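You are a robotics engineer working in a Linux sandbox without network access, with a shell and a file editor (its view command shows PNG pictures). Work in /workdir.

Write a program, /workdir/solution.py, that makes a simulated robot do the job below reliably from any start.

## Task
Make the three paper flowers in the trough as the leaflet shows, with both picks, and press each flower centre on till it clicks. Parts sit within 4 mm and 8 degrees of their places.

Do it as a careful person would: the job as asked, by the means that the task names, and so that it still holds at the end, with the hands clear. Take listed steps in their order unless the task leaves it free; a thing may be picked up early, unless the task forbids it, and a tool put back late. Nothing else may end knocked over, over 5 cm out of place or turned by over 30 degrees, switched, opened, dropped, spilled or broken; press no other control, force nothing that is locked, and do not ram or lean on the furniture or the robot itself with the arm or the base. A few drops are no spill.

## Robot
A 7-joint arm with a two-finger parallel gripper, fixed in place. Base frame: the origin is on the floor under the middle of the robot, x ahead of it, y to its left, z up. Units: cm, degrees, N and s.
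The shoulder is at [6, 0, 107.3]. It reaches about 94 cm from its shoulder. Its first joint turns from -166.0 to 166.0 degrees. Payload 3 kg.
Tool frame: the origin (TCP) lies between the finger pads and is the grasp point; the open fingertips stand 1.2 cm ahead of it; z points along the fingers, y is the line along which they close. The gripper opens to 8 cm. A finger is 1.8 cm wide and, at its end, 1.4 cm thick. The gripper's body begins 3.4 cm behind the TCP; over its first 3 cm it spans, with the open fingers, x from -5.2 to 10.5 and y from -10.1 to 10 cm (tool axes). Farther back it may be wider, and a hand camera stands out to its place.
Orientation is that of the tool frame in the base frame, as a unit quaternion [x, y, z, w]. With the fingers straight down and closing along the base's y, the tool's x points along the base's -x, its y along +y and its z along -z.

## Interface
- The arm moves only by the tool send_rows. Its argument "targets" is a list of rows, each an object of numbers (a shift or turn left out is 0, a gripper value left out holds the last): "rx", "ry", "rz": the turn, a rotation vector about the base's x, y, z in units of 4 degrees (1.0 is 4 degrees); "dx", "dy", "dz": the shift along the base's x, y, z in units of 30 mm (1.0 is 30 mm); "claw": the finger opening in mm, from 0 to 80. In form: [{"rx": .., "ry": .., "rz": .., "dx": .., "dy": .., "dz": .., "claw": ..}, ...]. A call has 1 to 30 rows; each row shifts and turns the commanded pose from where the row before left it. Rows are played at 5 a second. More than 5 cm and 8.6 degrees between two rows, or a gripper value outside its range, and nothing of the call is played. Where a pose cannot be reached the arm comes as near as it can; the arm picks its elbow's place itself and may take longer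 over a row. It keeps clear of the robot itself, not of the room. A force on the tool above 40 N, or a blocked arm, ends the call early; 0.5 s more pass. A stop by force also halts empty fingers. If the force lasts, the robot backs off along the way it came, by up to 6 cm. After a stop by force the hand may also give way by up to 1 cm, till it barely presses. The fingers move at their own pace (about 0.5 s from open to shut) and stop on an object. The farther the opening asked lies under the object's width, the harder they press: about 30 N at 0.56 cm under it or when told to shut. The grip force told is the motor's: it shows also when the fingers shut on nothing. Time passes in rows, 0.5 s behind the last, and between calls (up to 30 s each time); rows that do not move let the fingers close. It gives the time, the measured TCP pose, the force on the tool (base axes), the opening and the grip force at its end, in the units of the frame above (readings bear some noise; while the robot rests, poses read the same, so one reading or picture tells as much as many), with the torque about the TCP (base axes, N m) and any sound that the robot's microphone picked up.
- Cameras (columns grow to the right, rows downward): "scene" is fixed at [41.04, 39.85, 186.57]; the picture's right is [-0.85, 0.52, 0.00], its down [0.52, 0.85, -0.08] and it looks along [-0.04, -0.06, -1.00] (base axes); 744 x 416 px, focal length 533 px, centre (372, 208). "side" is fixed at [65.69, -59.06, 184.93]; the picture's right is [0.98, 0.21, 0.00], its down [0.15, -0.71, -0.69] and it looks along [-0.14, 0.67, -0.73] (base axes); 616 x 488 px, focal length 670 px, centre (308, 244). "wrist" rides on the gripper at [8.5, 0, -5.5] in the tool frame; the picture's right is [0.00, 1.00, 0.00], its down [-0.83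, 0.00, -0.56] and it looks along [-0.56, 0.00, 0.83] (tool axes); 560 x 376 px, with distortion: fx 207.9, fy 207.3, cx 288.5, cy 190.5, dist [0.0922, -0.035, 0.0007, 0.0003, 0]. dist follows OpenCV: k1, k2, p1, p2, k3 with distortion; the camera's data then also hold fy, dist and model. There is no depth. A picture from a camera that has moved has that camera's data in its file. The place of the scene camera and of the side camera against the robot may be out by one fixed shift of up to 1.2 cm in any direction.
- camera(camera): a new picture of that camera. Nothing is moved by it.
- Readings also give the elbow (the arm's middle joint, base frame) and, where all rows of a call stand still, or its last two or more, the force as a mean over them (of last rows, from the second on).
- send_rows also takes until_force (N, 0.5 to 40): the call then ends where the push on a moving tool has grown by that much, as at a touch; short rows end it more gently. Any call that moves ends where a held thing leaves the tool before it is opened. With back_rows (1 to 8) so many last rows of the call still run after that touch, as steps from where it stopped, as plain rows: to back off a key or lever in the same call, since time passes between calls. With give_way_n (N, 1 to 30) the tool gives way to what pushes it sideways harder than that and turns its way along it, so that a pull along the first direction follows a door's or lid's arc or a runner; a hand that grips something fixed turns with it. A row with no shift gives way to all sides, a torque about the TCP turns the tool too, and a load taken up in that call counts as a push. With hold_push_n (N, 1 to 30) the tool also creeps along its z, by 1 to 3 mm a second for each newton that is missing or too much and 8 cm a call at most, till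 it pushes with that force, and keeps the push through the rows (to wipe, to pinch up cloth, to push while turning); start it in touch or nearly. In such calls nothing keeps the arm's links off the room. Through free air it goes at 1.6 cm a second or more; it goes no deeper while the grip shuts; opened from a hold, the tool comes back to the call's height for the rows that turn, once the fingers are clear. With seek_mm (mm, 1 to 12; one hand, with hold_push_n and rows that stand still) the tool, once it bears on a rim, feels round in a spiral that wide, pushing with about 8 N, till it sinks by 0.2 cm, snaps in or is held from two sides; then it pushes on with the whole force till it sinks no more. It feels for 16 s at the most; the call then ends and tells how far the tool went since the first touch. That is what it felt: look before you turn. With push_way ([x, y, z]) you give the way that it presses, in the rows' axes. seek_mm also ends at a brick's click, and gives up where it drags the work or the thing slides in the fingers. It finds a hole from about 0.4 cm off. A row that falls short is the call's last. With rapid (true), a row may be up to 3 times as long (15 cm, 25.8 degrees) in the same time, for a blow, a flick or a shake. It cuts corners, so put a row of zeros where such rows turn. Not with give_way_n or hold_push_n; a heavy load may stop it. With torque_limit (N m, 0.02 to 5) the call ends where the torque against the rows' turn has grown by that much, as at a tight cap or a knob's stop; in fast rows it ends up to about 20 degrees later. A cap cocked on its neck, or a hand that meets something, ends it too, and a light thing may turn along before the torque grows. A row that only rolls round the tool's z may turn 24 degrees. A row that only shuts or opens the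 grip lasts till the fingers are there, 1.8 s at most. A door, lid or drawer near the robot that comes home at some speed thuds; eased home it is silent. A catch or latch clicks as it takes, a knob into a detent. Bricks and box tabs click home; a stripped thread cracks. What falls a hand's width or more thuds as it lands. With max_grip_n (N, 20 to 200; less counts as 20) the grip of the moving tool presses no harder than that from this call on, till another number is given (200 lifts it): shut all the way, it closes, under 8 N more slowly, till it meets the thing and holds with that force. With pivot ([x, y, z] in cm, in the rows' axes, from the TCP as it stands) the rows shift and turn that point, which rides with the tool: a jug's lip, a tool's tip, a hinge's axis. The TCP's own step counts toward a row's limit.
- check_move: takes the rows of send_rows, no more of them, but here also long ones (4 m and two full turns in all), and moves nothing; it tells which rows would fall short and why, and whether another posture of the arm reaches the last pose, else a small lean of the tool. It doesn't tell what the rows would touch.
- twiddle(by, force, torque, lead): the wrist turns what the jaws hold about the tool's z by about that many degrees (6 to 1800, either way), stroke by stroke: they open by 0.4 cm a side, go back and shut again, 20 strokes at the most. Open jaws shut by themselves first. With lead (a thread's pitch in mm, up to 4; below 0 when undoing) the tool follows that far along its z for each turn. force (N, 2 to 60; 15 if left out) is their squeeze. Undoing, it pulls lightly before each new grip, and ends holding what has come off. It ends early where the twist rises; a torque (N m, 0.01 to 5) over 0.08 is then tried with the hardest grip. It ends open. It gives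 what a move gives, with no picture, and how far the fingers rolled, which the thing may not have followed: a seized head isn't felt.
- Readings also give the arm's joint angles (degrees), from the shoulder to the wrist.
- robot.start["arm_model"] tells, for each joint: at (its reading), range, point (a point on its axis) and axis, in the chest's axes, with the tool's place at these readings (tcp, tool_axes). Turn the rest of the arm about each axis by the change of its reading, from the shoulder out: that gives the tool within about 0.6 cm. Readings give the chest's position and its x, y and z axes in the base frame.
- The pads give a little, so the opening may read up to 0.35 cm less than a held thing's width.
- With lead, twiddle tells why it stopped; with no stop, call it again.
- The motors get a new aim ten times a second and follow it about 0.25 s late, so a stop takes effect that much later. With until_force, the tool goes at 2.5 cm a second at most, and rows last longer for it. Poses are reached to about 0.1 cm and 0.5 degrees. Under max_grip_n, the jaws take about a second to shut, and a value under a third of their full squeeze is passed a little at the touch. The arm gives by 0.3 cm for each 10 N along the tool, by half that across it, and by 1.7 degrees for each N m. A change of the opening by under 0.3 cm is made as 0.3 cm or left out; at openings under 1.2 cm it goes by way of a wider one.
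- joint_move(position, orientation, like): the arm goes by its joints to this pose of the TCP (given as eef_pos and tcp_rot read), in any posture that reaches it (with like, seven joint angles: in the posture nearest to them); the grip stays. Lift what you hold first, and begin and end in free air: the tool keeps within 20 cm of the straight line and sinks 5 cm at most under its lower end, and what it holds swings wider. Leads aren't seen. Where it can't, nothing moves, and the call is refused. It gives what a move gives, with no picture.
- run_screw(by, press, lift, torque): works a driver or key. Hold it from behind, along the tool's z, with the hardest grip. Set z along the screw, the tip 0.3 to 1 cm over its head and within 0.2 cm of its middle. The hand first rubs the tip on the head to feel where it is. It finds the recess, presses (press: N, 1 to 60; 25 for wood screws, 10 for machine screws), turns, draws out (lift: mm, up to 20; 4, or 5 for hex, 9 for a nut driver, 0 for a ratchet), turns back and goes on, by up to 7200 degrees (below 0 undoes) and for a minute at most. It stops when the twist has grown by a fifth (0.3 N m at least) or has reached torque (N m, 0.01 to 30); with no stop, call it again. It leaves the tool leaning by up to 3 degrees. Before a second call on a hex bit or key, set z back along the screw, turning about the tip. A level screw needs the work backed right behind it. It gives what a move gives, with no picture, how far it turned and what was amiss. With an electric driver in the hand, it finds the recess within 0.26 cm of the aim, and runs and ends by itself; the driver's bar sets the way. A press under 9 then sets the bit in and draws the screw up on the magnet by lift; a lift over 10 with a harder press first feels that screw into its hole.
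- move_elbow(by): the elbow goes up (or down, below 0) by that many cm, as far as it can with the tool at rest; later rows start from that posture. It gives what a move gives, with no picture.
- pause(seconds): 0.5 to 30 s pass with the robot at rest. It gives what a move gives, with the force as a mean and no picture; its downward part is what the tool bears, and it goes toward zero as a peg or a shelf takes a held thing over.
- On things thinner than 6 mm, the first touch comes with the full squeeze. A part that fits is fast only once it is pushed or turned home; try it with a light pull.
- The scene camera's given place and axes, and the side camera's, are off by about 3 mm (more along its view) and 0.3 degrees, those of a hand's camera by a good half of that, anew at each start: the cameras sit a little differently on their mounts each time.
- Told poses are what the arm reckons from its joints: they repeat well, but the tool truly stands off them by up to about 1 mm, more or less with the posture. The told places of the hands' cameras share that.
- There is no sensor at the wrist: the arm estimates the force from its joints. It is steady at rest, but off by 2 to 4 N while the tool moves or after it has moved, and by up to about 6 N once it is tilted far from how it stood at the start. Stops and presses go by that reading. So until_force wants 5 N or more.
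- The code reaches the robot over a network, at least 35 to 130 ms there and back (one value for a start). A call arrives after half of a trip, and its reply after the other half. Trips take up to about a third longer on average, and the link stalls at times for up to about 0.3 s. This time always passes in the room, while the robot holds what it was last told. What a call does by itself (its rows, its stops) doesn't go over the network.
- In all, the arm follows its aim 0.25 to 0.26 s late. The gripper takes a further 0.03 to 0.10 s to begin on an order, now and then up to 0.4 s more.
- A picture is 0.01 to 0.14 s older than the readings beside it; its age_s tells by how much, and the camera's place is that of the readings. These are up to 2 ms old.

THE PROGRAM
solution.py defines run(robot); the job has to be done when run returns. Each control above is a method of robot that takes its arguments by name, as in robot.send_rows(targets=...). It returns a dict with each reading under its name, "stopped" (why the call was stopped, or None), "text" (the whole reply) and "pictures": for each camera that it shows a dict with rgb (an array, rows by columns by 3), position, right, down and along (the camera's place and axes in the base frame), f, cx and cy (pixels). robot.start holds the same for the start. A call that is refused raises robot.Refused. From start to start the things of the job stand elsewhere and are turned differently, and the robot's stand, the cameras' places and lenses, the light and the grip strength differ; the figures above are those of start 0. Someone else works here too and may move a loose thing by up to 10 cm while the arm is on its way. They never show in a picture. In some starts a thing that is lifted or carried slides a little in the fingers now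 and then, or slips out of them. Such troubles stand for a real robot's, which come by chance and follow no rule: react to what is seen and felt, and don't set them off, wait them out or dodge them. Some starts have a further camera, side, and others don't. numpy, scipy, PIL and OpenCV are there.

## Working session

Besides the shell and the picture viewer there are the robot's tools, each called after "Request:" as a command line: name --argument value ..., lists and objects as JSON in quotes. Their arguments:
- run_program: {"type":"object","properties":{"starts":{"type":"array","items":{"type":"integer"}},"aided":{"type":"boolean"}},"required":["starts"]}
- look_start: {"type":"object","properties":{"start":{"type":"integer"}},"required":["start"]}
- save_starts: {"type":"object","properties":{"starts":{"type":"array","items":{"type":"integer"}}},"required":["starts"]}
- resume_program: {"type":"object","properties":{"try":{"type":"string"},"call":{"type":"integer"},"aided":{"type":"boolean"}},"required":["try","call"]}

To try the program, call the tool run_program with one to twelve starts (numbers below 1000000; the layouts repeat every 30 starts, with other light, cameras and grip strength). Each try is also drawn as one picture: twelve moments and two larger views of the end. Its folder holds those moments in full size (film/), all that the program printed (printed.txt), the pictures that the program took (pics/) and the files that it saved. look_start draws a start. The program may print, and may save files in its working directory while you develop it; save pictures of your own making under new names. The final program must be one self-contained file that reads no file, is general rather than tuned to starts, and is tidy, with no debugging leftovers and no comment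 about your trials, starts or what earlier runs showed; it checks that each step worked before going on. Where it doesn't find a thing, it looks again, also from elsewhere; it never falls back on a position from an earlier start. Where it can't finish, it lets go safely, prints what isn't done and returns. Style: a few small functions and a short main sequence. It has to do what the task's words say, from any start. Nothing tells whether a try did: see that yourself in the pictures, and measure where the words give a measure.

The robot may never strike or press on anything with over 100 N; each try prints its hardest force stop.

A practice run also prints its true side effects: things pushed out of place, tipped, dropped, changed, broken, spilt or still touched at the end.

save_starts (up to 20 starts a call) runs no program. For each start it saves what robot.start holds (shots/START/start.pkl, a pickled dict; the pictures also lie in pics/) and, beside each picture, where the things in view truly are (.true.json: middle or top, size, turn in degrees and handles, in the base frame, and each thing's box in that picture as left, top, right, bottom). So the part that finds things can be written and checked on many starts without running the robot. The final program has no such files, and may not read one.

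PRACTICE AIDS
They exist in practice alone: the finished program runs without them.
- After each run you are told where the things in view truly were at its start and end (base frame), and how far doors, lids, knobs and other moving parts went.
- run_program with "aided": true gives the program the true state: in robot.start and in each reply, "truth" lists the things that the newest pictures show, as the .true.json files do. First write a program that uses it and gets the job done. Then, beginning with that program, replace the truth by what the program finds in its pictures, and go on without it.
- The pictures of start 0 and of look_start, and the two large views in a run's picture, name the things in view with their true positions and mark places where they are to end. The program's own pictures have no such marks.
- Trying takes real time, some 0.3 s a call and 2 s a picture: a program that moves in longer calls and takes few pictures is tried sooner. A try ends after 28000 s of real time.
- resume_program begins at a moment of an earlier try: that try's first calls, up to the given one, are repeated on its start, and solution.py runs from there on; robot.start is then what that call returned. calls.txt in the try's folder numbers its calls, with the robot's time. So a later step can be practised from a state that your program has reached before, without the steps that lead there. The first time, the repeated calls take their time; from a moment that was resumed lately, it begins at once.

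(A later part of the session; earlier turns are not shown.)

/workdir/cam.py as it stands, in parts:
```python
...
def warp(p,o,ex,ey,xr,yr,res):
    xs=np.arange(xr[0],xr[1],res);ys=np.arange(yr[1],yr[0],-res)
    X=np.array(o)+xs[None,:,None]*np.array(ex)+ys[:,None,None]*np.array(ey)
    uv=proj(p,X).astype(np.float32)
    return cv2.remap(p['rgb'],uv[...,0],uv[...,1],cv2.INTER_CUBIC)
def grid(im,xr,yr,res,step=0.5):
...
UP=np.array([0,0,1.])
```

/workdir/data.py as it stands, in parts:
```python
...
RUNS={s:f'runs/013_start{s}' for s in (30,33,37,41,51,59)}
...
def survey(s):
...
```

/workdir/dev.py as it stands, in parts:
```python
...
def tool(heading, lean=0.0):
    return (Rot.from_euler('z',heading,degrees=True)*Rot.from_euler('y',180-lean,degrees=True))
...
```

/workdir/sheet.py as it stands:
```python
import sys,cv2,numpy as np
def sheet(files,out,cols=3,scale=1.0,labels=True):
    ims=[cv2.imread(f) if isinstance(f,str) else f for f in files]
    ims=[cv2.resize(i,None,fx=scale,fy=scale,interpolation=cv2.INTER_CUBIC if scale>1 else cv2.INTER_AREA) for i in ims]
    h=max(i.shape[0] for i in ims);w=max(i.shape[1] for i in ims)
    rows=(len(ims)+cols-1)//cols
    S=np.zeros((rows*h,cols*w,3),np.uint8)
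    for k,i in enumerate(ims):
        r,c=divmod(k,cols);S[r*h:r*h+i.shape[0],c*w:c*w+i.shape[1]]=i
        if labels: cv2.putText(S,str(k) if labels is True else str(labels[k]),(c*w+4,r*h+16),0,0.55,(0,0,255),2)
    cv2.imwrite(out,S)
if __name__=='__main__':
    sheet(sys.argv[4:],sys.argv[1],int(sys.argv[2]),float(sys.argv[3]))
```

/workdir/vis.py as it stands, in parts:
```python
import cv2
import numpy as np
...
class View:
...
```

View /workdir/tmp/a.png

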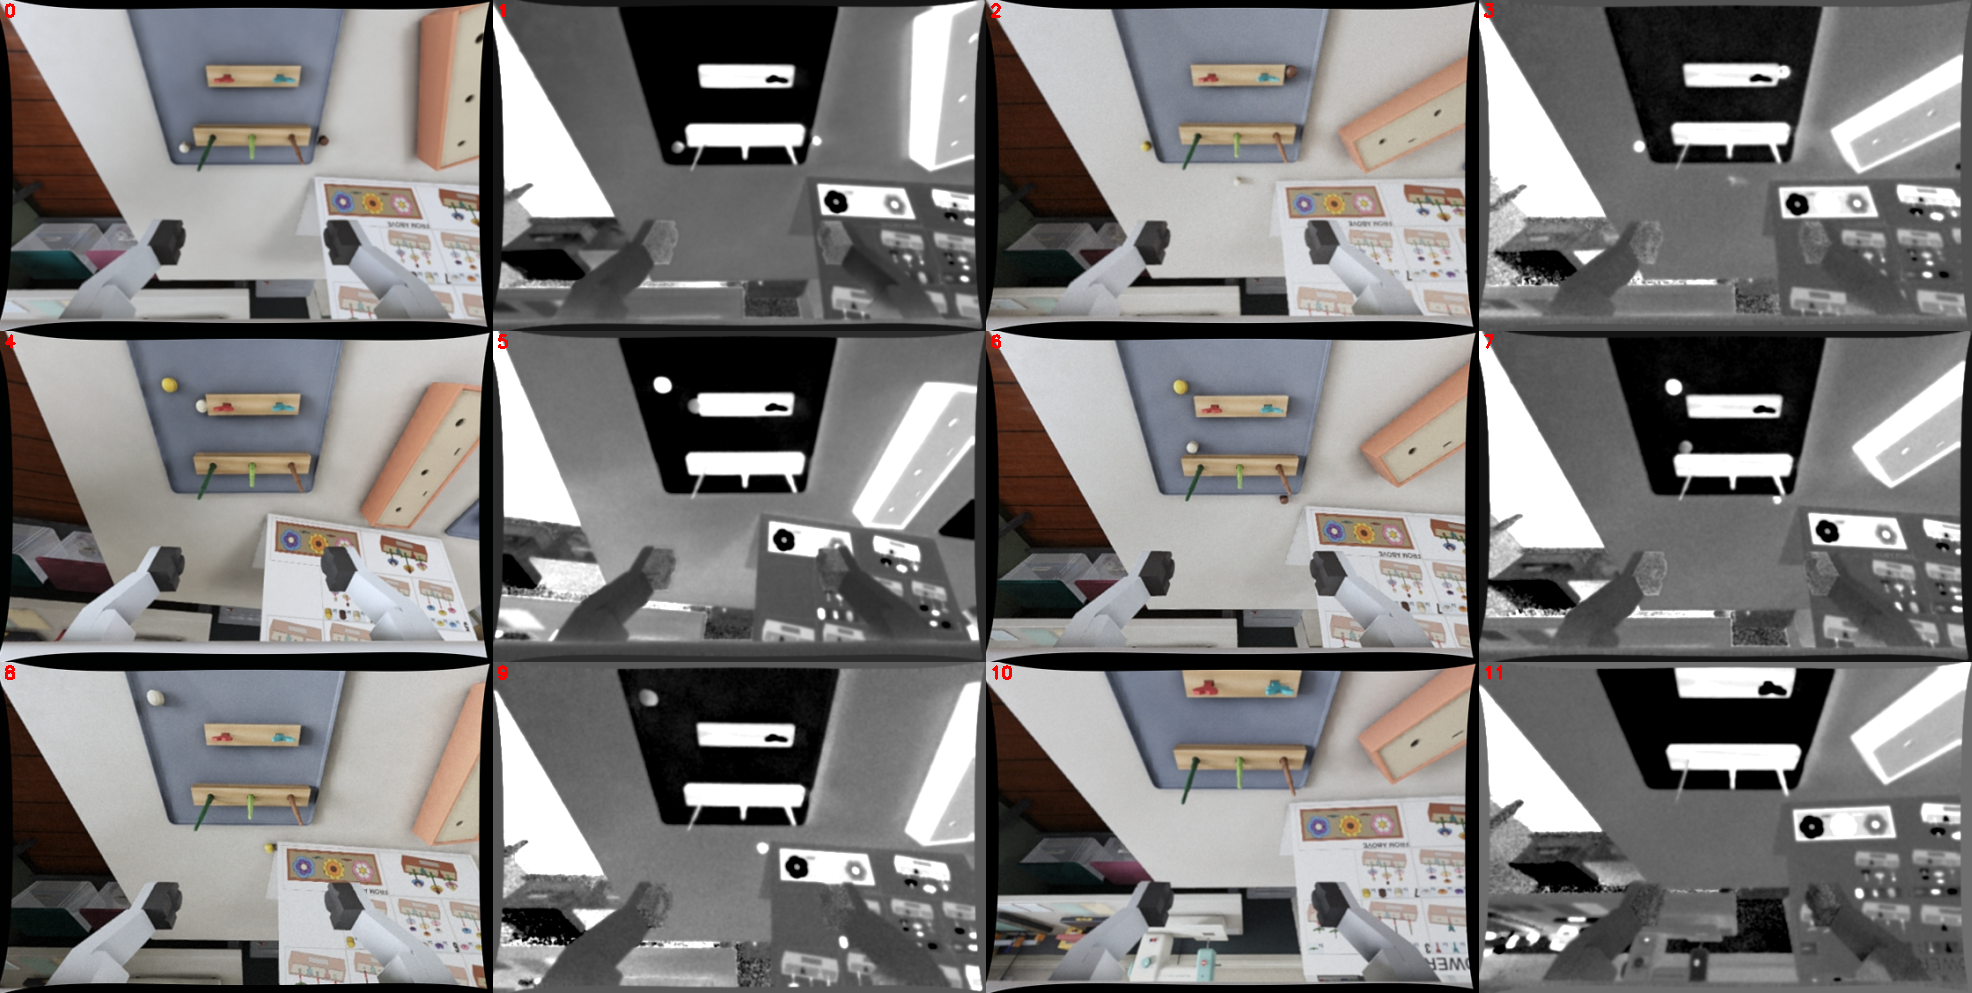

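```bash
cd /workdir; cat > tmp/c3.py <<'E'
import sys; sys.path.insert(0,'/workdir')
from data import *
from sheet import sheet
import cam
np.set_printoptions(precision=2,suppress=True,linewidth=200)
ims=[]
for s,k,c in ((33,4,(286,205)),(33,8,(292,229)),(33,10,(470,180)),(33,5,(418,175)),(37,5,(242,178)),(41,4,(233,133)),(30,4,(208,168)),(30,4,(367,159)),(51,4,(176,40)),(51,4,(307,210)),(41,4,(339,191)),(37,5,(507,44))):
    L,poses=survey(s);v=View(L[k][1],L[k][0]['gap'])
    im=cv2.getRectSubPix(v.rgb,(48,48),c);ims.append(np.uint8(cv2.resize(im,None,fx=6,fy=6,interpolation=cv2.INTER_CUBIC).clip(0,255))[...,::-1].copy())
    h=cv2.getRectSubPix(v.hsv,(7,7),c).reshape(-1,3);print(s,k,np.percentile(h,[10,50,90],axis=0).T.tolist().__repr__()[:0],np.percentile(h,[10,50,90],axis=0).T.ravel())
sheet(ims,'tmp/a.png',6)
ims=[]
for s in (30,37,59):
    L,poses=survey(s)
    for k,n in ((3,'short'),(11,'orange')):
        po=poses[n];xr,yr=(-18,18),((-30,8) if k==3 else (-19,19));ex=po[:3,0]*np.sign(-po[1,0]);ey=np.cross(UP,ex)
        ims.append(cam.grid(cam.warp(L[k][1],[*po[:2,3],76],ex,ey,xr,yr,.058),xr,yr,.058,2))
sheet(ims,'tmp/b.png',3)
E
python3 tmp/c3.py
```

```text
33 4  [40.58 46.8  55.52  0.03  0.09  0.14  0.71  0.93  1.09]
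33 8  [38.41 42.06 44.57  0.07  0.13  0.17  0.69  0.82  0.93]
33 10  [35.68 42.19 48.23  0.03  0.04  0.04  0.91  0.93  0.96]
33 5  [34.13 37.19 39.03  0.24  0.28  0.31  0.63  0.96  0.99]
37 5  [46.6  55.27 66.51  0.05  0.07  0.11  0.97  1.12  1.17]
41 4  [ 47.27  53.79 113.31   0.01   0.05   0.09   0.96   1.04   1.11]
30 4  [ 46.05  58.52 179.7    0.02   0.05   0.1    0.85   0.98   1.07]
30 4  [14.81 17.24 19.89  0.32  0.4   0.44  0.19  0.4   0.49]
51 4  [48.44 53.28 59.6   0.03  0.07  0.11  0.94  0.99  1.06]
51 4  [45.53 48.92 52.04  0.46  0.55  0.62  0.51  0.84  1.02]
41 4  [12.01 16.41 19.24  0.28  0.39  0.44  0.26  0.51  0.6 ]
37 5  [ 8.44 12.32 15.63  0.19  0.24  0.31  0.63  0.7   0.73]
```

View /workdir/tmp/a.png

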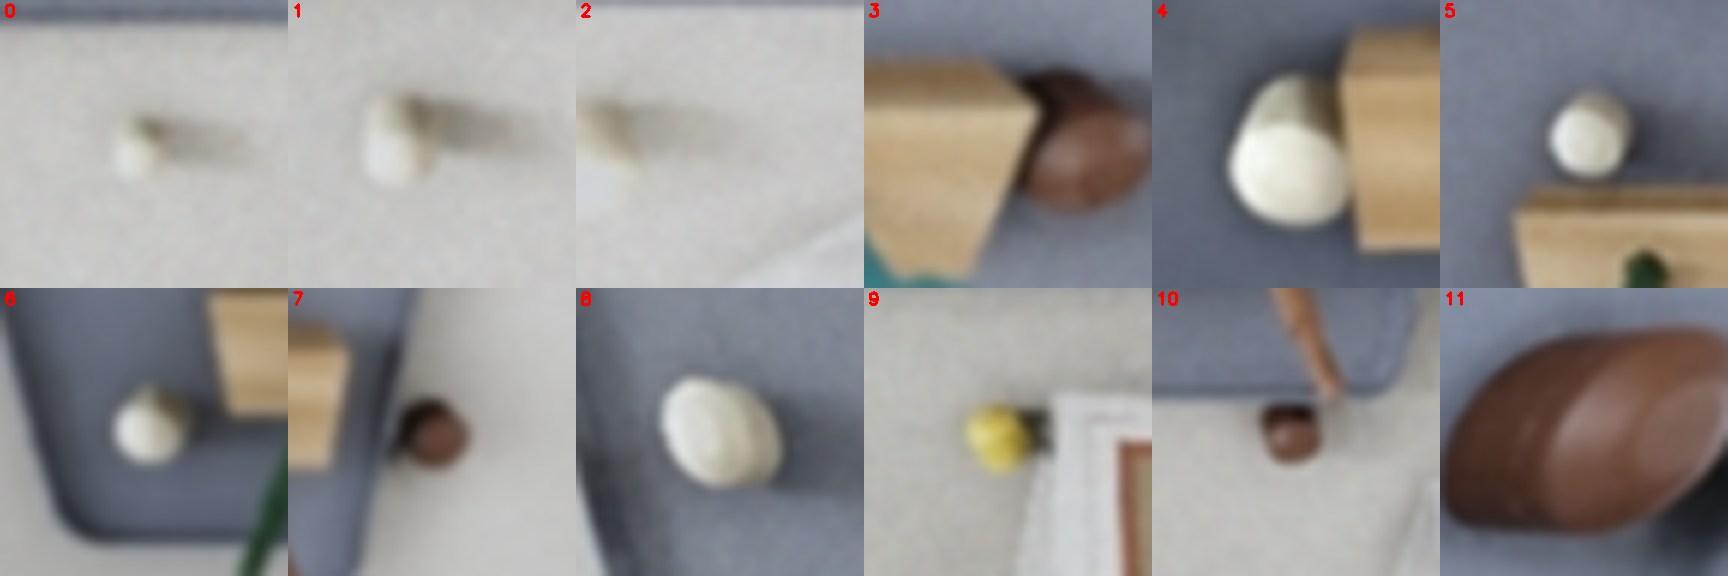

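View /workdir/tmp/b.png

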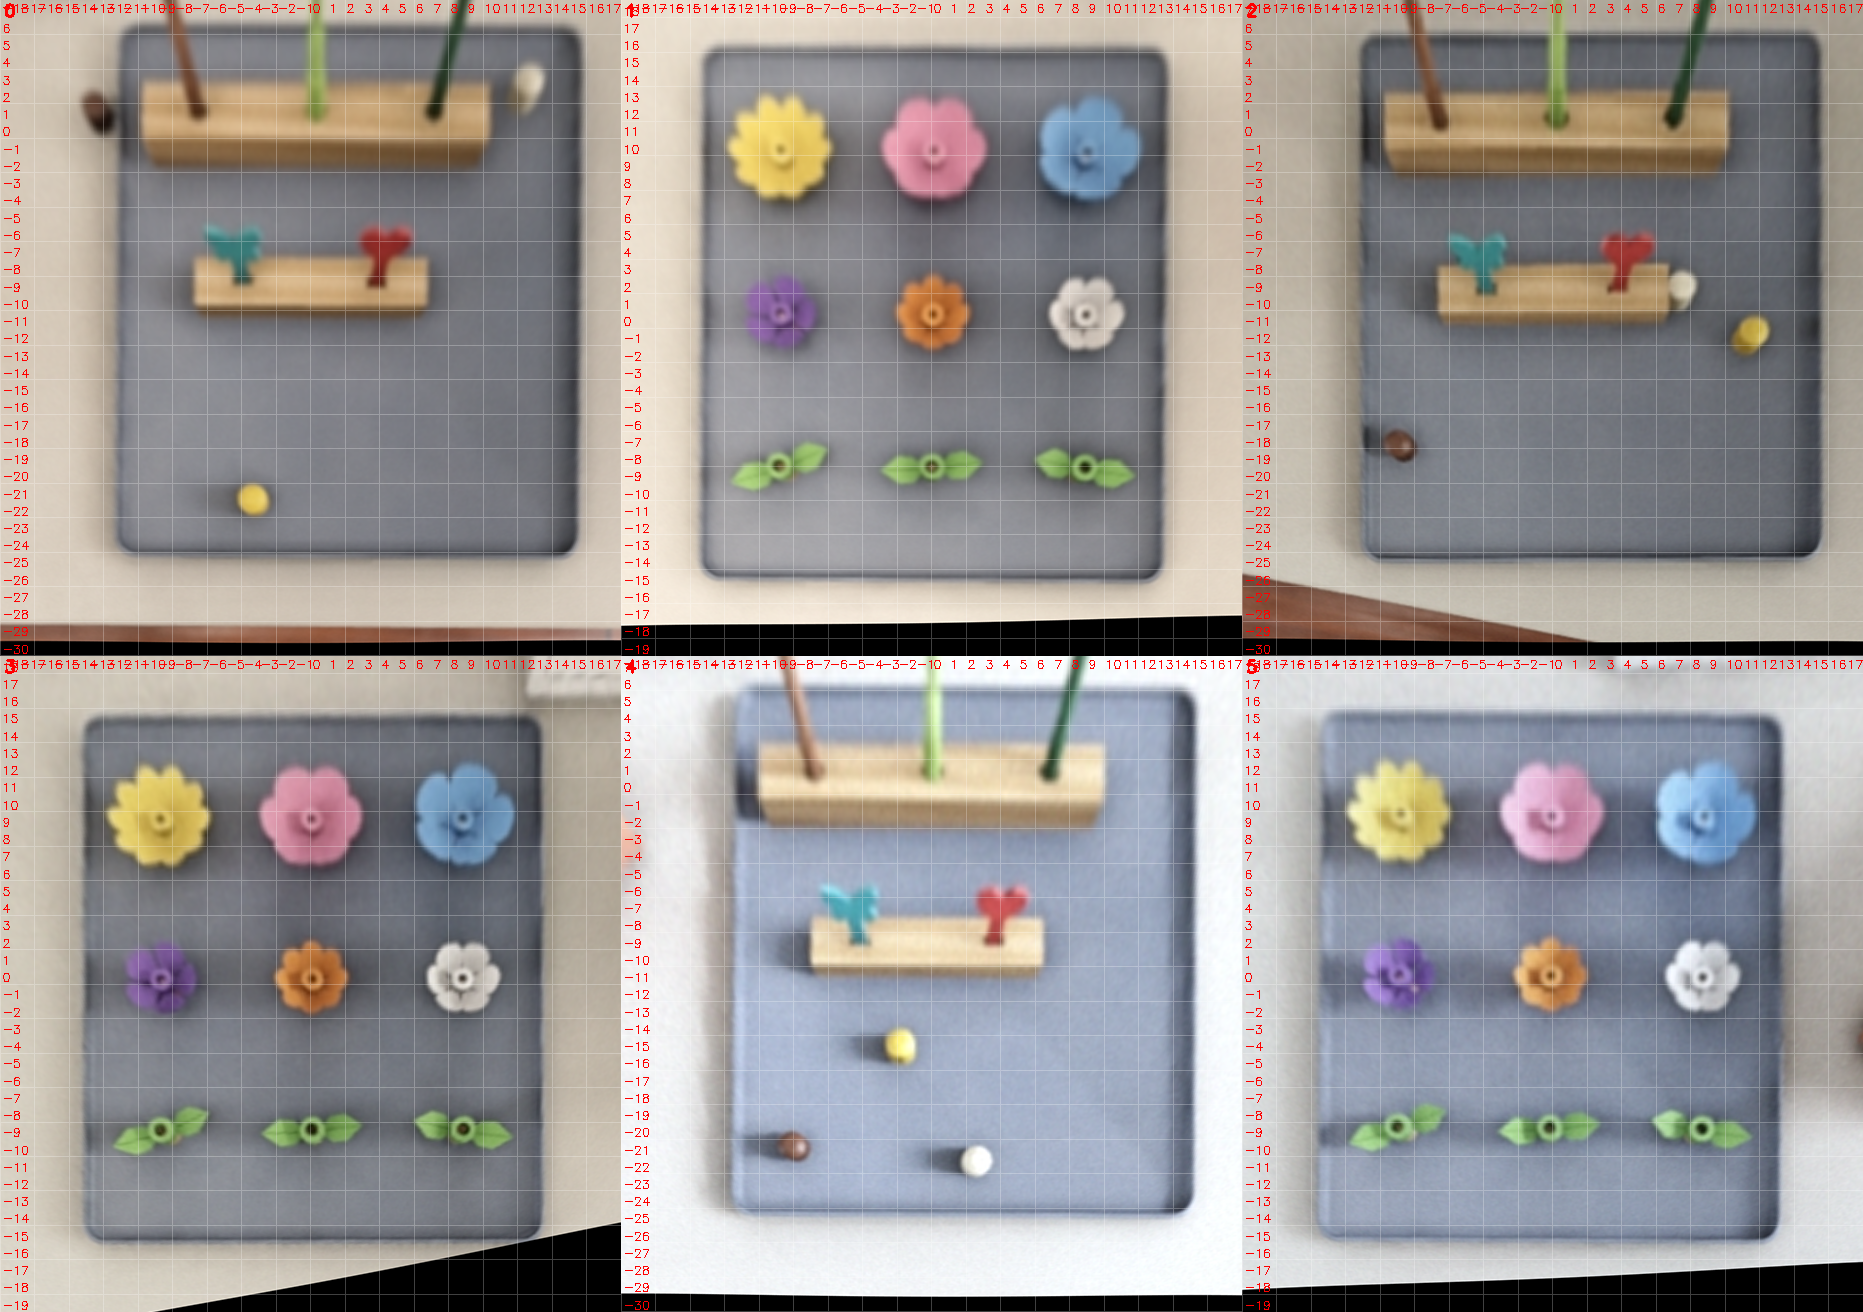

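```bash
cd /workdir; mkdir -p src; cat > src/a_geometry.py <<'E'
"""Makes the three paper flowers and sets both picks, as the leaflet shows.

Every thing has a small model of convex pieces. Its pose is found by fitting the model's outline to
the wrist camera's pictures: on the table, in the hand and in its place. Units are cm and degrees.
"""
import cv2
import numpy as np
from numpy.linalg import inv, norm
from scipy.spatial.transform import Rotation

TABLE, TRAY_FLOOR, PEG_TOP, OVER_ALL = 75.0, 75.5, 76.3, 90.5
SHOULDER = np.array([6.0, 0.0, 107.3])


class Trouble(Exception):
    """A step did not work out."""


# ---------------------------------------------------------------- poses (4 x 4 matrices)

def shift(x=0.0, y=0.0, z=0.0):
    pose = np.eye(4)
    pose[:3, 3] = x, y, z
    return pose


def turn(x=0.0, y=0.0, z=0.0):
    pose = np.eye(4)
    pose[:3, :3] = Rotation.from_rotvec([x, y, z], degrees=True).as_matrix()
    return pose


def turn_of(pose):
    return Rotation.from_matrix(pose[:3, :3]).as_rotvec(degrees=True)


def carry(pose, points):
    return np.asarray(points) @ pose[:3, :3].T + pose[:3, 3]


def placed_at(pose, position):
    return shift(*(position - pose[:3, 3])) @ pose


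def bearing(vector):
    return np.degrees(np.arctan2(vector[1], vector[0]))


def tilt_of(pose):
    return np.degrees(np.arccos(np.clip(pose[2, 2], -1, 1)))


def hand_at(position, heading, lean=0.0):
    """Fingers down, the camera looking along the heading, the fingers tipped that way by lean."""
    return shift(*position) @ turn(z=heading) @ turn(y=180 - lean)


E
cat > src/b_things.py <<'E'
# ---------------------------------------------------------------- shapes (lists of convex pieces)

def box(xs, ys, zs):
    return np.array([(x, y, z) for x in xs for y in ys for z in zs], float)


def lathe(*profile):
    a = np.linspace(0, 2 * np.pi, 24, endpoint=False)
    return np.vstack([np.c_[r * np.cos(a), r * np.sin(a), np.full(len(a), z)] for r, z in profile])


def spun(piece, count):
    return [carry(turn(z=360 * k / count), piece) for k in range(count)]


def bounds(pieces):
    return np.array([box(*zip(piece.min(0), piece.max(0))) for piece in pieces])


def pick_shape(*lobes):
    heads = [np.array([(x, y, z) for x, z in lobe for y in (-0.15, 0.15)]) for lobe in lobes]
    return [box((-0.45, 0.45), (-0.15, 0.15), (0, 4))] + [piece for head in heads for piece in spun(head, 2)]


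def stem_shape(length):
    return [lathe((0.45, 0), (0.45, 4)), lathe((0.35, 4), (0.35, length - 2.4)),
            lathe((0.24, length - 2.4), (0.24, length - 0.18), (0.12, length))]


def leaf_shape():
    rib = (0.6, 0.2, 0.33), (1.07, 0.7, 0.46), (1.85, 0.75, 0.68), (2.83, 0, 0.95)
    blade = np.vstack([box((x,), (-y, y), (z - 0.1, z)) for x, y, z in rib])
    return [lathe((0.7, 0), (0.7, 0.9))] + spun(blade, 2)


def ring_shape(petals, radius, height, tip_length, half_width):
    a = np.linspace(-np.pi / 2, np.pi / 2, 11)
    x, y = np.r_[radius - tip_length * (1 - np.cos(a)), 0.5, 0.5], np.r_[half_width * np.sin(a), -0.3, 0.3]
    z = 0.1 + (height - 0.1) * ((np.hypot(x, y) - 0.5) / (radius - 0.5)) ** 1.4
    return [lathe((0.6, 0), (0.6, 0.8))] + spun(np.r_[np.c_[x, y, z], np.c_[x, y, z - 0.06]], petals)


def hand_shape(gap):
    """Both fingers, the hand's body, the camera with its stalk, and the wrist, in the tool frame."""
    y = gap / 2
    tip = box((-0.92, 0.92), (y, y + 1.4), (-0.7, 1.15))
    link = np.r_[box((-0.92, 0.92), (y + 0.8, y + 1.9), (-0.5,)), box((-1.2, 1.2), (y + 0.8, y + 2.9), (-3.4,))]
    return spun(tip, 2) + spun(link, 2) + [
        box((-2.3, 2.3), (-10.2, 10.2), (-3.4, -5)), box((-3.3, 3.3), (-10.2, 10.2), (-5, -12)),
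        box((-5.3, 0), (-4.5, 4.5), (-3.6, -12)), box((7.2, 11.6), (-2.3, 2.3), (-4.6, -9.5)),
        box((0, 11), (-2, 2), (-6.2, -12)), box((-6.5, 6.5), (-6.5, 6.5), (-11, -30))]


# Hue with its tolerance, and the ranges of saturation and brightness, with the table taken as white.
COLOURS = {
    'red': (0, 9, .4, .8, .35, 1.15), 'teal': (186, 12, .3, .75, .3, 1.15), 'green': (100, 9, .28, .65, .3, 1.1),
    'light green': (84, 9, .3, .65, .5, 1.25), 'dark green': (135, 16, .22, .65, .15, .65),
    'light brown': (22, 7, .3, .62, .35, .9), 'pink': (331, 14, .18, .55, .55, 1.35),
    'yellow': (50, 7, .36, .8, .5, 1.35), 'blue': (211, 8, .3, .65, .5, 1.4), 'white': (230, 999, 0, .06, .8, 1.4),
    'orange': (28, 7, .5, .85, .5, 1.3), 'purple': (265, 10, .3, .65, .3, 1.15), 'brown': (15, 8, .24, .55, .15, .68),
    'cream': (52, 12, .06, .2, .8, 1.35), 'clay': (18, 6, .27, .62, .55, 1.2), 'soil': (40, 7, .11, .26, .6, 1.1),
    'dark': (0, 999, 0, 1, 0, .5), 'wood': (36, 6, .26, .55, .45, 1.1), 'slate': (223, 18, .11, .28, .4, .95),
    'paper': (230, 40, .04, .09, .9, 1.4)}


class Thing:
    """Something on the table. Its pose is kept relative to its host, once it sits in or on one."""

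    def __init__(self, name, colours, pieces, turns, solid=None, marks=None):
        self.name, self.colours, self.pieces, self.turns, self.marks = name, colours, pieces, turns, marks
        self.solid = bounds(solid or pieces)
        corners = np.vstack(pieces)
        self.middle, self.size = (corners.min(0) + corners.max(0)) / 2, np.ptp(corners, axis=0)
        self.host = self.local = None

    @property
    def pose(self):
        return self.host.pose @ self.local if self.host else self.local

    def put(self, pose, host=None):
        self.host, self.local = host, inv(host.pose) @ pose if host else pose

    def spins(self):
        """The turns about its axis that leave it looking the same (a round thing has turns = 0)."""
        return [turn(z=angle) for angle in np.arange(0, 360, 360 / (self.turns or 24))]


class Part(Thing):
    """A piece of the kit: where it goes (seat, in its base's frame) and how the jaws take it."""

    def __init__(self, kind, colour, pieces, turns, base, seat, depth, grip_height, width, grip_turn=0):
        super().__init__(f'{colour} {kind}', [colour], pieces, turns)
        self.kind, self.base, self.seat, self.depth = kind, base, seat, depth
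        self.grip, self.width = shift(z=grip_height) @ turn(z=grip_turn), width


def make_trough():
    holes = [lathe((0.44, 4.47)) + (x, 0.6, 0) for x in (-7.5, 0, 7.5)]
    slots = [box((x - 0.47, x + 0.47), (-2.16, -1.84), (4.47,)) for x in (-3.75, 3.75)]
    body = box((-11.62, 11.62), (-3.94, 3.94), (0, 4.83))
    return Thing('trough', ['clay', 'soil'], [body], 1, marks=holes + slots)


def make_tray():
    floor = box((-13.2, 13.2), (-15.2, 15.2), (0, 0.5))
    rims = spun(box((12.6, 13.3), (-15.3, 15.3), (0, 1.2)), 2) + spun(box((-13.3, 13.3), (14.6, 15.3), (0, 1.2)), 2)
    return Thing('tray', ['slate'], [box((-13.2, 13.2), (-15.2, 15.2), (0, 1.2))], 2, solid=[floor] + rims)


def make_rack(length, width, height):
    return Thing('rack', ['wood'], [box((-length / 2, length / 2), (-width / 2, width / 2), (0, height))], 2)


def make_leaflet():
    """It is found by its lower part, which is seen against the table. Its y axis runs up the sheet."""
    return Thing('leaflet', ['paper'], [box((-21, 21), (0, 14), (0,))], 1, solid=[box((-21, 21), (0, 30), (-4, 0))])


def make_parts(trough):
    """The leaflet's steps, in its order."""
    heart = pick_shape([(0, 3.4), (.45, 3.74), (.99, 4.27), (1.28, 4.94), (1.09, 5.53), (.52, 5.72), (0, 5.22)])
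    butterfly = pick_shape([(0, 4), (.91, 4.49), (1.4, 5.17), (1.13, 5.8), (0, 4.94)],
                           [(0, 3.7), (.86, 3.43), (1.19, 3.75), (.91, 4.49), (0, 4.5)])
    parts = [Part('pick', 'red', heart, 2, trough, shift(-3.75, -2, 2.1), 2.5, 5.5, 2.6),
             Part('pick', 'teal', butterfly, 2, trough, shift(3.75, -2, 2.1), 2.5, 5.5, 2.8)]
    stems = [Part('stem', colour, stem_shape(length), 0, trough, shift(x, 0.6, 2.1), 2.5, length - 2.4, 0.7)
             for colour, x, length in (('light green', -7.5, 8.8), ('dark green', 0, 11.8), ('light brown', 7.5, 10.3))]
    parts += stems
    parts += [Part('leaf pair', 'green', leaf_shape(), 2, stem, shift(z=4) @ turn(z=20), stem.size[2] - 4, 1.3, 1.4, 90)
              for stem in stems]
    large = ('pink', 6, .85, 1.18), ('yellow', 10, .81, .69), ('blue', 5, .82, 1.31)
    small = ('white', 6, .54, .79), ('orange', 8, .57, .62), ('purple', 5, .57, .89)
    for rings, radius, height, depth in (large, 2.8, 1.16, 2.4), (small, 2.0, 1.05, 1.6):
        for stem, (colour, petals, *outline) in zip(stems, rings):
            width = radius * (2 if petals % 2 == 0 else 1.91)
            ring = Part('petal ring', colour, ring_shape(petals, radius, height, *outline), petals, stem,
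                        shift(z=stem.size[2] - depth), depth, 1.7, width)
            ring.grip = shift(x=radius - width / 2) @ ring.grip
            parts.append(ring)
    dome = [lathe((0.8, 0), (0.8, 1.25), (0.72, 1.41), (0.4, 1.53), (0, 1.6))]
    return parts + [Part('centre', colour, dome, 0, stem, shift(z=stem.size[2] - 0.8), 0.8, 1.5, 1.6)
                    for stem, colour in zip(stems, ('yellow', 'brown', 'cream'))]


E
cat > src/c_vision.py <<'E'
# ---------------------------------------------------------------- seeing

MOUNT = shift(8.5, 0, -5.47) @ turn(y=-34) @ turn(z=90)


def sample(image, uv):
    uv = np.float32(uv)
    return cv2.remap(np.float32(image), uv[..., 0], uv[..., 1], cv2.INTER_LINEAR, borderMode=cv2.BORDER_REPLICATE)


def grown(mask, pixels):
    return cv2.dilate(np.uint8(mask), cv2.getStructuringElement(cv2.MORPH_ELLIPSE, (2 * pixels + 1,) * 2)) > 0


def filled(polygons, size):
    mask = np.zeros(size, np.uint8)
    for uv in polygons:
        cv2.fillConvexPoly(mask, np.int32(cv2.convexHull(np.float32(uv)) * 16), 1, shift=4)
    return mask > 0


class View:
    """A wrist picture, straightened and colour-balanced, with the poses of the camera and the tool."""

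    def __init__(self, picture, gap, mount_error):
        told = shift(*picture['position'])
        told[:3, :3] = np.transpose([picture['right'], picture['down'], picture['along']])
        self.tool = told @ inv(MOUNT)
        self.camera = self.tool @ shift(*mount_error) @ MOUNT
        self.lens = np.array([[picture['f'], 0, picture['cx']], [0, picture['fy'], picture['cy']], [0, 0, 1]])
        self.size = picture['rgb'].shape[:2]
        maps = cv2.initUndistortRectifyMap(self.lens, np.array(picture['dist']), None, self.lens, self.size[::-1], 5)
        rgb = cv2.remap(np.float32(picture['rgb']), *maps, cv2.INTER_CUBIC).clip(1)
        self.hidden = grown(rgb.max(2) <= 1, 3) | grown(self.silhouette(hand_shape(gap)[:5], self.tool), 2)
        grey = rgb[(rgb.min(2) > 0.78 * rgb.max(2)) & (rgb.max(2) < 252) & ~self.hidden]
        self.rgb = rgb / np.median(grey[grey[:, 1] >= np.percentile(grey[:, 1], 65)], axis=0)
        self.hsv = cv2.cvtColor(cv2.GaussianBlur(self.rgb, (0, 0), 0.7), cv2.COLOR_RGB2HSV)
        self.likenesses = {}

    def project(self, points):
        p = carry(inv(self.camera), points)
        return (p[..., :2] / np.maximum(p[..., 2:], 1)) @ self.lens[:2, :2] + self.lens[:2, 2]

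    def at_height(self, uv, z):
        ray = self.camera[:3, :3] @ inv(self.lens) @ [*uv, 1]
        return self.camera[:3, 3] + ray * (z - self.camera[2, 3]) / min(ray[2], -0.05)

    def scale(self, point):
        """Pixels for each cm at that point."""
        return self.lens[0, 0] / max(carry(inv(self.camera), point)[2], 4)

    def silhouette(self, pieces, pose):
        return filled([self.project(carry(pose, piece)) for piece in pieces], self.size)

    def likeness(self, colours):
        """How well each pixel matches one of these colours, from 0 to 1."""
        for colour in set(colours) - set(self.likenesses):
            hue, tolerance, s0, s1, v0, v1 = COLOURS[colour]
            h, s, v = cv2.split(self.hsv)
            off = [((h - hue + 180) % 360 - 180) / tolerance, (s - s.clip(s0, s1)) / (0.012 + 0.16 * s0),
                   (v - v.clip(v0, v1)) / 0.1]
            self.likenesses[colour] = np.exp(-np.square(off).sum(0) / 2)
        return np.max([self.likenesses[colour] for colour in colours], axis=0)


def outline(view, pieces, pose, above):
    """Points along the visible outline, in the base frame, with their outward normals in the picture."""
    points, normals = [], []
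    for piece in pieces:
        corners = carry(pose, piece)
        uv = view.project(corners)
        a = cv2.convexHull(np.float32(uv), returnPoints=False)[:, 0]
        b = np.roll(a, -1)
        length = norm(uv[b] - uv[a], axis=1) + 1e-9
        steps = np.interp(np.arange(0, length.sum(), 2), np.r_[0, length.cumsum()], np.arange(len(a) + 1))
        k = steps.astype(int) % len(a)
        points.append(corners[a[k]] + (steps % 1)[:, None] * (corners[b[k]] - corners[a[k]]))
        normals.append((uv[b] - uv[a])[k, ::-1] * [1, -1] / length[k, None])
    points, normals = np.vstack(points), np.vstack(normals)
    uv = view.project(points)[None]
    covered = sample(view.silhouette(pieces, pose), uv + 2 * normals)[0] + 9 * sample(view.hidden, uv)[0]
    free = (covered < 0.5) & (carry(inv(pose), points)[:, 2] > above)
    return points[free], normals[free]


def find_edges(view, colours, uv, normals, reach):
    """How far along each normal the thing's colour ends, in pixels, and how clear that edge is."""
    t = np.arange(-reach - 2.5, reach + 2.6, 0.5)
    at = uv[:, None] + normals[:, None] * t[:, None]
    aside = 0.8 * normals[:, None, ::-1] * [1, -1]
    rgb = sum(sample(view.rgb, at + k * aside) for k in (-1, 0, 1)) / 3
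    step = norm(rgb[:, 4:] - rgb[:, :-4], axis=2)[:, 2:-2]
    like = sample(view.likeness(colours), at)
    worth = (step * like[:, :-8] * (1 - 0.7 * like[:, 8:]))[:, 1:-1] * (1 - 0.5 * (t[5:-5] / reach) ** 2)
    worth *= (step[:, 1:-1] >= step[:, :-2]) & (step[:, 1:-1] >= step[:, 2:])
    i, k = np.arange(len(uv)), worth.argmax(1)
    a, b, c = step[i, k], step[i, k + 1], step[i, k + 2]
    return t[5:-5][k] + np.clip((c - a) / (8 * b - 4 * a - 4 * c + 1e-9), -0.5, 0.5), np.minimum(worth[i, k] / 0.05, 1)


def fit(thing, pose, views, spread, frame=None, above=-9, reaches=(5, 3, 2, 1.5)):
    """Moves the pose till its outline lies on the edges seen; gives it and the share of the outline that does.

    spread is how far the pose may be off along and about the axes of frame. What lies lower on the thing
    than above is not used. A seventh unknown takes up how much blur widens the outline.
    """
    frame = shift(*pose[:3, 3]) if frame is None else frame
    stiffness = np.diag(1 / np.r_[spread[:3], np.radians(spread[3:]), 0.25] ** 2)
    layers = [(thing.pieces, thing.colours)] + ([(thing.marks, ['dark'])] if thing.marks else [])
    change, moved = np.zeros(7), pose
    for reach in reaches:
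        slopes, misses, clear = [np.zeros((0, 7))], [[]], [[]]
        for view, (pieces, colours) in itertools.product(views, layers):
            points, normals = outline(view, pieces, moved, above)
            if len(points):
                miss, clearness = find_edges(view, colours, view.project(points), normals, reach)
                p = carry(inv(view.camera), points)
                pull = np.c_[normals, -(normals * p[:, :2]).sum(1) / p[:, 2]] * view.lens[0, 0] / p[:, 2:]
                pull = pull @ view.camera[:3, :3].T @ frame[:3, :3]
                slopes.append(np.c_[pull, np.cross(carry(inv(frame), points) - change[:3], pull), np.ones(len(p))])
                misses.append(miss - change[6])
                clear.append(clearness)
        slopes, misses, clear = map(np.concatenate, (slopes, misses, clear))
        step = np.zeros(7)
        for softness in reach, reach / 2, reach / 3:
            weighted = slopes.T * clear / (1 + ((misses - slopes @ step) / softness) ** 2) ** 2
            step = np.linalg.solve(weighted @ slopes + stiffness, weighted @ misses - stiffness @ change)
        change += step
        moved = frame @ shift(*change[:3]) @ turn(*np.degrees(change[3:6])) @ inv(frame) @ pose
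    return moved, np.sum(clear * (abs(misses - slopes @ step) < 1)) / max(len(clear), 10)


def slide(view, thing, pose, radius, ignore=False):
    """Shifts the pose sideways to where its silhouette best covers the thing's colour; gives a score too."""
    middle = carry(pose, thing.middle)
    polygons = [view.project(carry(pose, piece)) for piece in thing.pieces]
    band, reach = int(np.clip(0.6 * view.scale(middle), 3, 8)), int(radius * view.scale(middle)) + 1
    corner = np.floor(np.vstack(polygons).min(0)) - band - 1
    size = np.int32(np.vstack(polygons).max(0) - corner) + band + 2
    if size.max() > 900:
        return 0.0, pose
    inside = filled([uv - corner for uv in polygons], size[::-1])
    around = grown(inside, band) & ~grown(inside, 1)
    like = np.float32(np.where(view.hidden | ignore, 0.2, view.likeness(thing.colours)))
    window = cv2.warpAffine(like, np.c_[np.eye(2), reach - corner], size + 2 * reach, borderValue=0.2)
    scores = cv2.matchTemplate(window, np.float32(inside / max(inside.sum(), 1) - around / around.sum()), cv2.TM_CCORR)
    _, score, _, best = cv2.minMaxLoc(scores)
    return score, shift(*(view.at_height(view.project(middle) + best - reach, middle[2]) - middle)) @ pose


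def find(view, thing, rests, near, radius, spread, ignore=False):
    """The best match within radius of near, for the thing resting in one of these ways: (merit, pose)."""
    height = np.mean([carry(rest, thing.middle)[2] for rest in rests])
    blur = max(np.sort(thing.size)[1] * view.scale([*near[:2], height]) / 3, 1.5)
    like = np.float32(view.likeness(thing.colours) * ~(view.hidden | ignore))
    blobs = cv2.GaussianBlur(like, (0, 0), blur) - 0.7 * cv2.GaussianBlur(like, (0, 0), 2.5 * blur)
    peaks = np.argwhere((blobs == cv2.dilate(blobs, np.ones((int(3 * blur),) * 2))) & (blobs > 0.04))
    spots = [view.at_height((u, v), height) for v, u in sorted(peaks, key=lambda peak: -blobs[tuple(peak)])]
    matches = []
    for spot in [spot for spot in spots if norm(spot[:2] - near[:2]) < radius][:8]:
        poses = [shift(*(spot - carry(rest, thing.middle))[:2]) @ rest for rest in rests]
        tries = [slide(view, thing, pose, thing.size.max() / 2, ignore) for pose in poses]
        matches += [slide(view, thing, pose, 1, ignore) for _, pose in sorted(tries, key=lambda t: -t[0])[:2]]
    results = [(0.0, None)]
    for _, pose in sorted(matches, key=lambda match: -match[0])[:5]:
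        pose, share = fit(thing, pose, [view], spread)
        results.append((share * slide(view, thing, pose, 0, ignore)[0], pose))
    return max(results, key=lambda result: result[0])


def mount_error(view, gap):
    """How far the camera sits off its told place, from where it sees the dark fingertips."""
    tips = Thing('fingertips', ['dark'], spun(box((-0.96, 0.96), (gap / 2, gap / 2 + 0.88), (-0.46, 0.9)), 2), 2)
    view.hidden = view.silhouette([box((-0.9, 0.9), (-gap / 2 - 0.1, gap / 2 + 0.1), (-0.4, 0.85))], view.tool)
    pose, share = fit(tips, view.tool, [view], (0.3,) * 3 + (0.01,) * 3, view.tool, reaches=(10, 7, 5, 3, 2, 1.5))
    return -(inv(view.tool) @ pose)[:3, 3], share


E
sed -i 's/^import cv2$/import itertools\n\nimport cv2/' src/a_geometry.py
cat src/a_geometry.py src/b_things.py src/c_vision.py > core.py
cat > tmp/t1.py <<'E'
import sys; sys.path.insert(0,'/workdir')
from data import survey,RUNS
from core import *
np.set_printoptions(precision=2,suppress=True,linewidth=200)
for s in RUNS:
    L,poses=survey(s);E=[]
    for l,p in L: 
        e,q=mount_error(View(p,l['gap'],(0,0,0)),l['gap']);E.append([*e,q])
    E=np.array(E);print(s,np.median(E,0),'first',E[0],E[1],E[2],'sd',E.std(0))
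E
time python3 tmp/t1.py
```

```text
30 [ 0.06 -0.03 -0.04  0.96] first [ 0.06 -0.03 -0.04  0.98] [ 0.06 -0.02 -0.03  0.89] [ 0.06 -0.02 -0.03  0.81] sd [0.01 0.   0.   0.05]
33 [ 0.32  0.16 -0.2   0.98] first [ 0.32  0.16 -0.2   0.98] [ 0.32  0.17 -0.2   0.94] [ 0.32  0.17 -0.21  0.93] sd [0.01 0.   0.   0.05]
37 [-0.02  0.09 -0.24  0.94] first [-0.03  0.09 -0.24  0.93] [-0.03  0.08 -0.23  0.94] [-0.03  0.08 -0.23  0.93] sd [0.01 0.   0.   0.02]
41 [ 0.22 -0.12 -0.14  0.98] first [ 0.22 -0.12 -0.15  0.98] [ 0.22 -0.12 -0.14  0.95] [ 0.22 -0.12 -0.14  0.95] sd [0.01 0.   0.01 0.03]
51 [-0.2   0.05  0.22  0.93] first [-0.2   0.05  0.22  0.94] [-0.2   0.05  0.23  0.91] [-0.21  0.05  0.23  0.87] sd [0.01 0.   0.   0.02]
59 [ 0.06 -0.14 -0.04  0.96] first [ 0.06 -0.14 -0.03  0.96] [ 0.06 -0.14 -0.04  0.96] [ 0.05 -0.14 -0.03  0.88] sd [0.   0.   0.   0.03]
real	0m10.381s
user	0m9.550s
sys	0m0.804s
```

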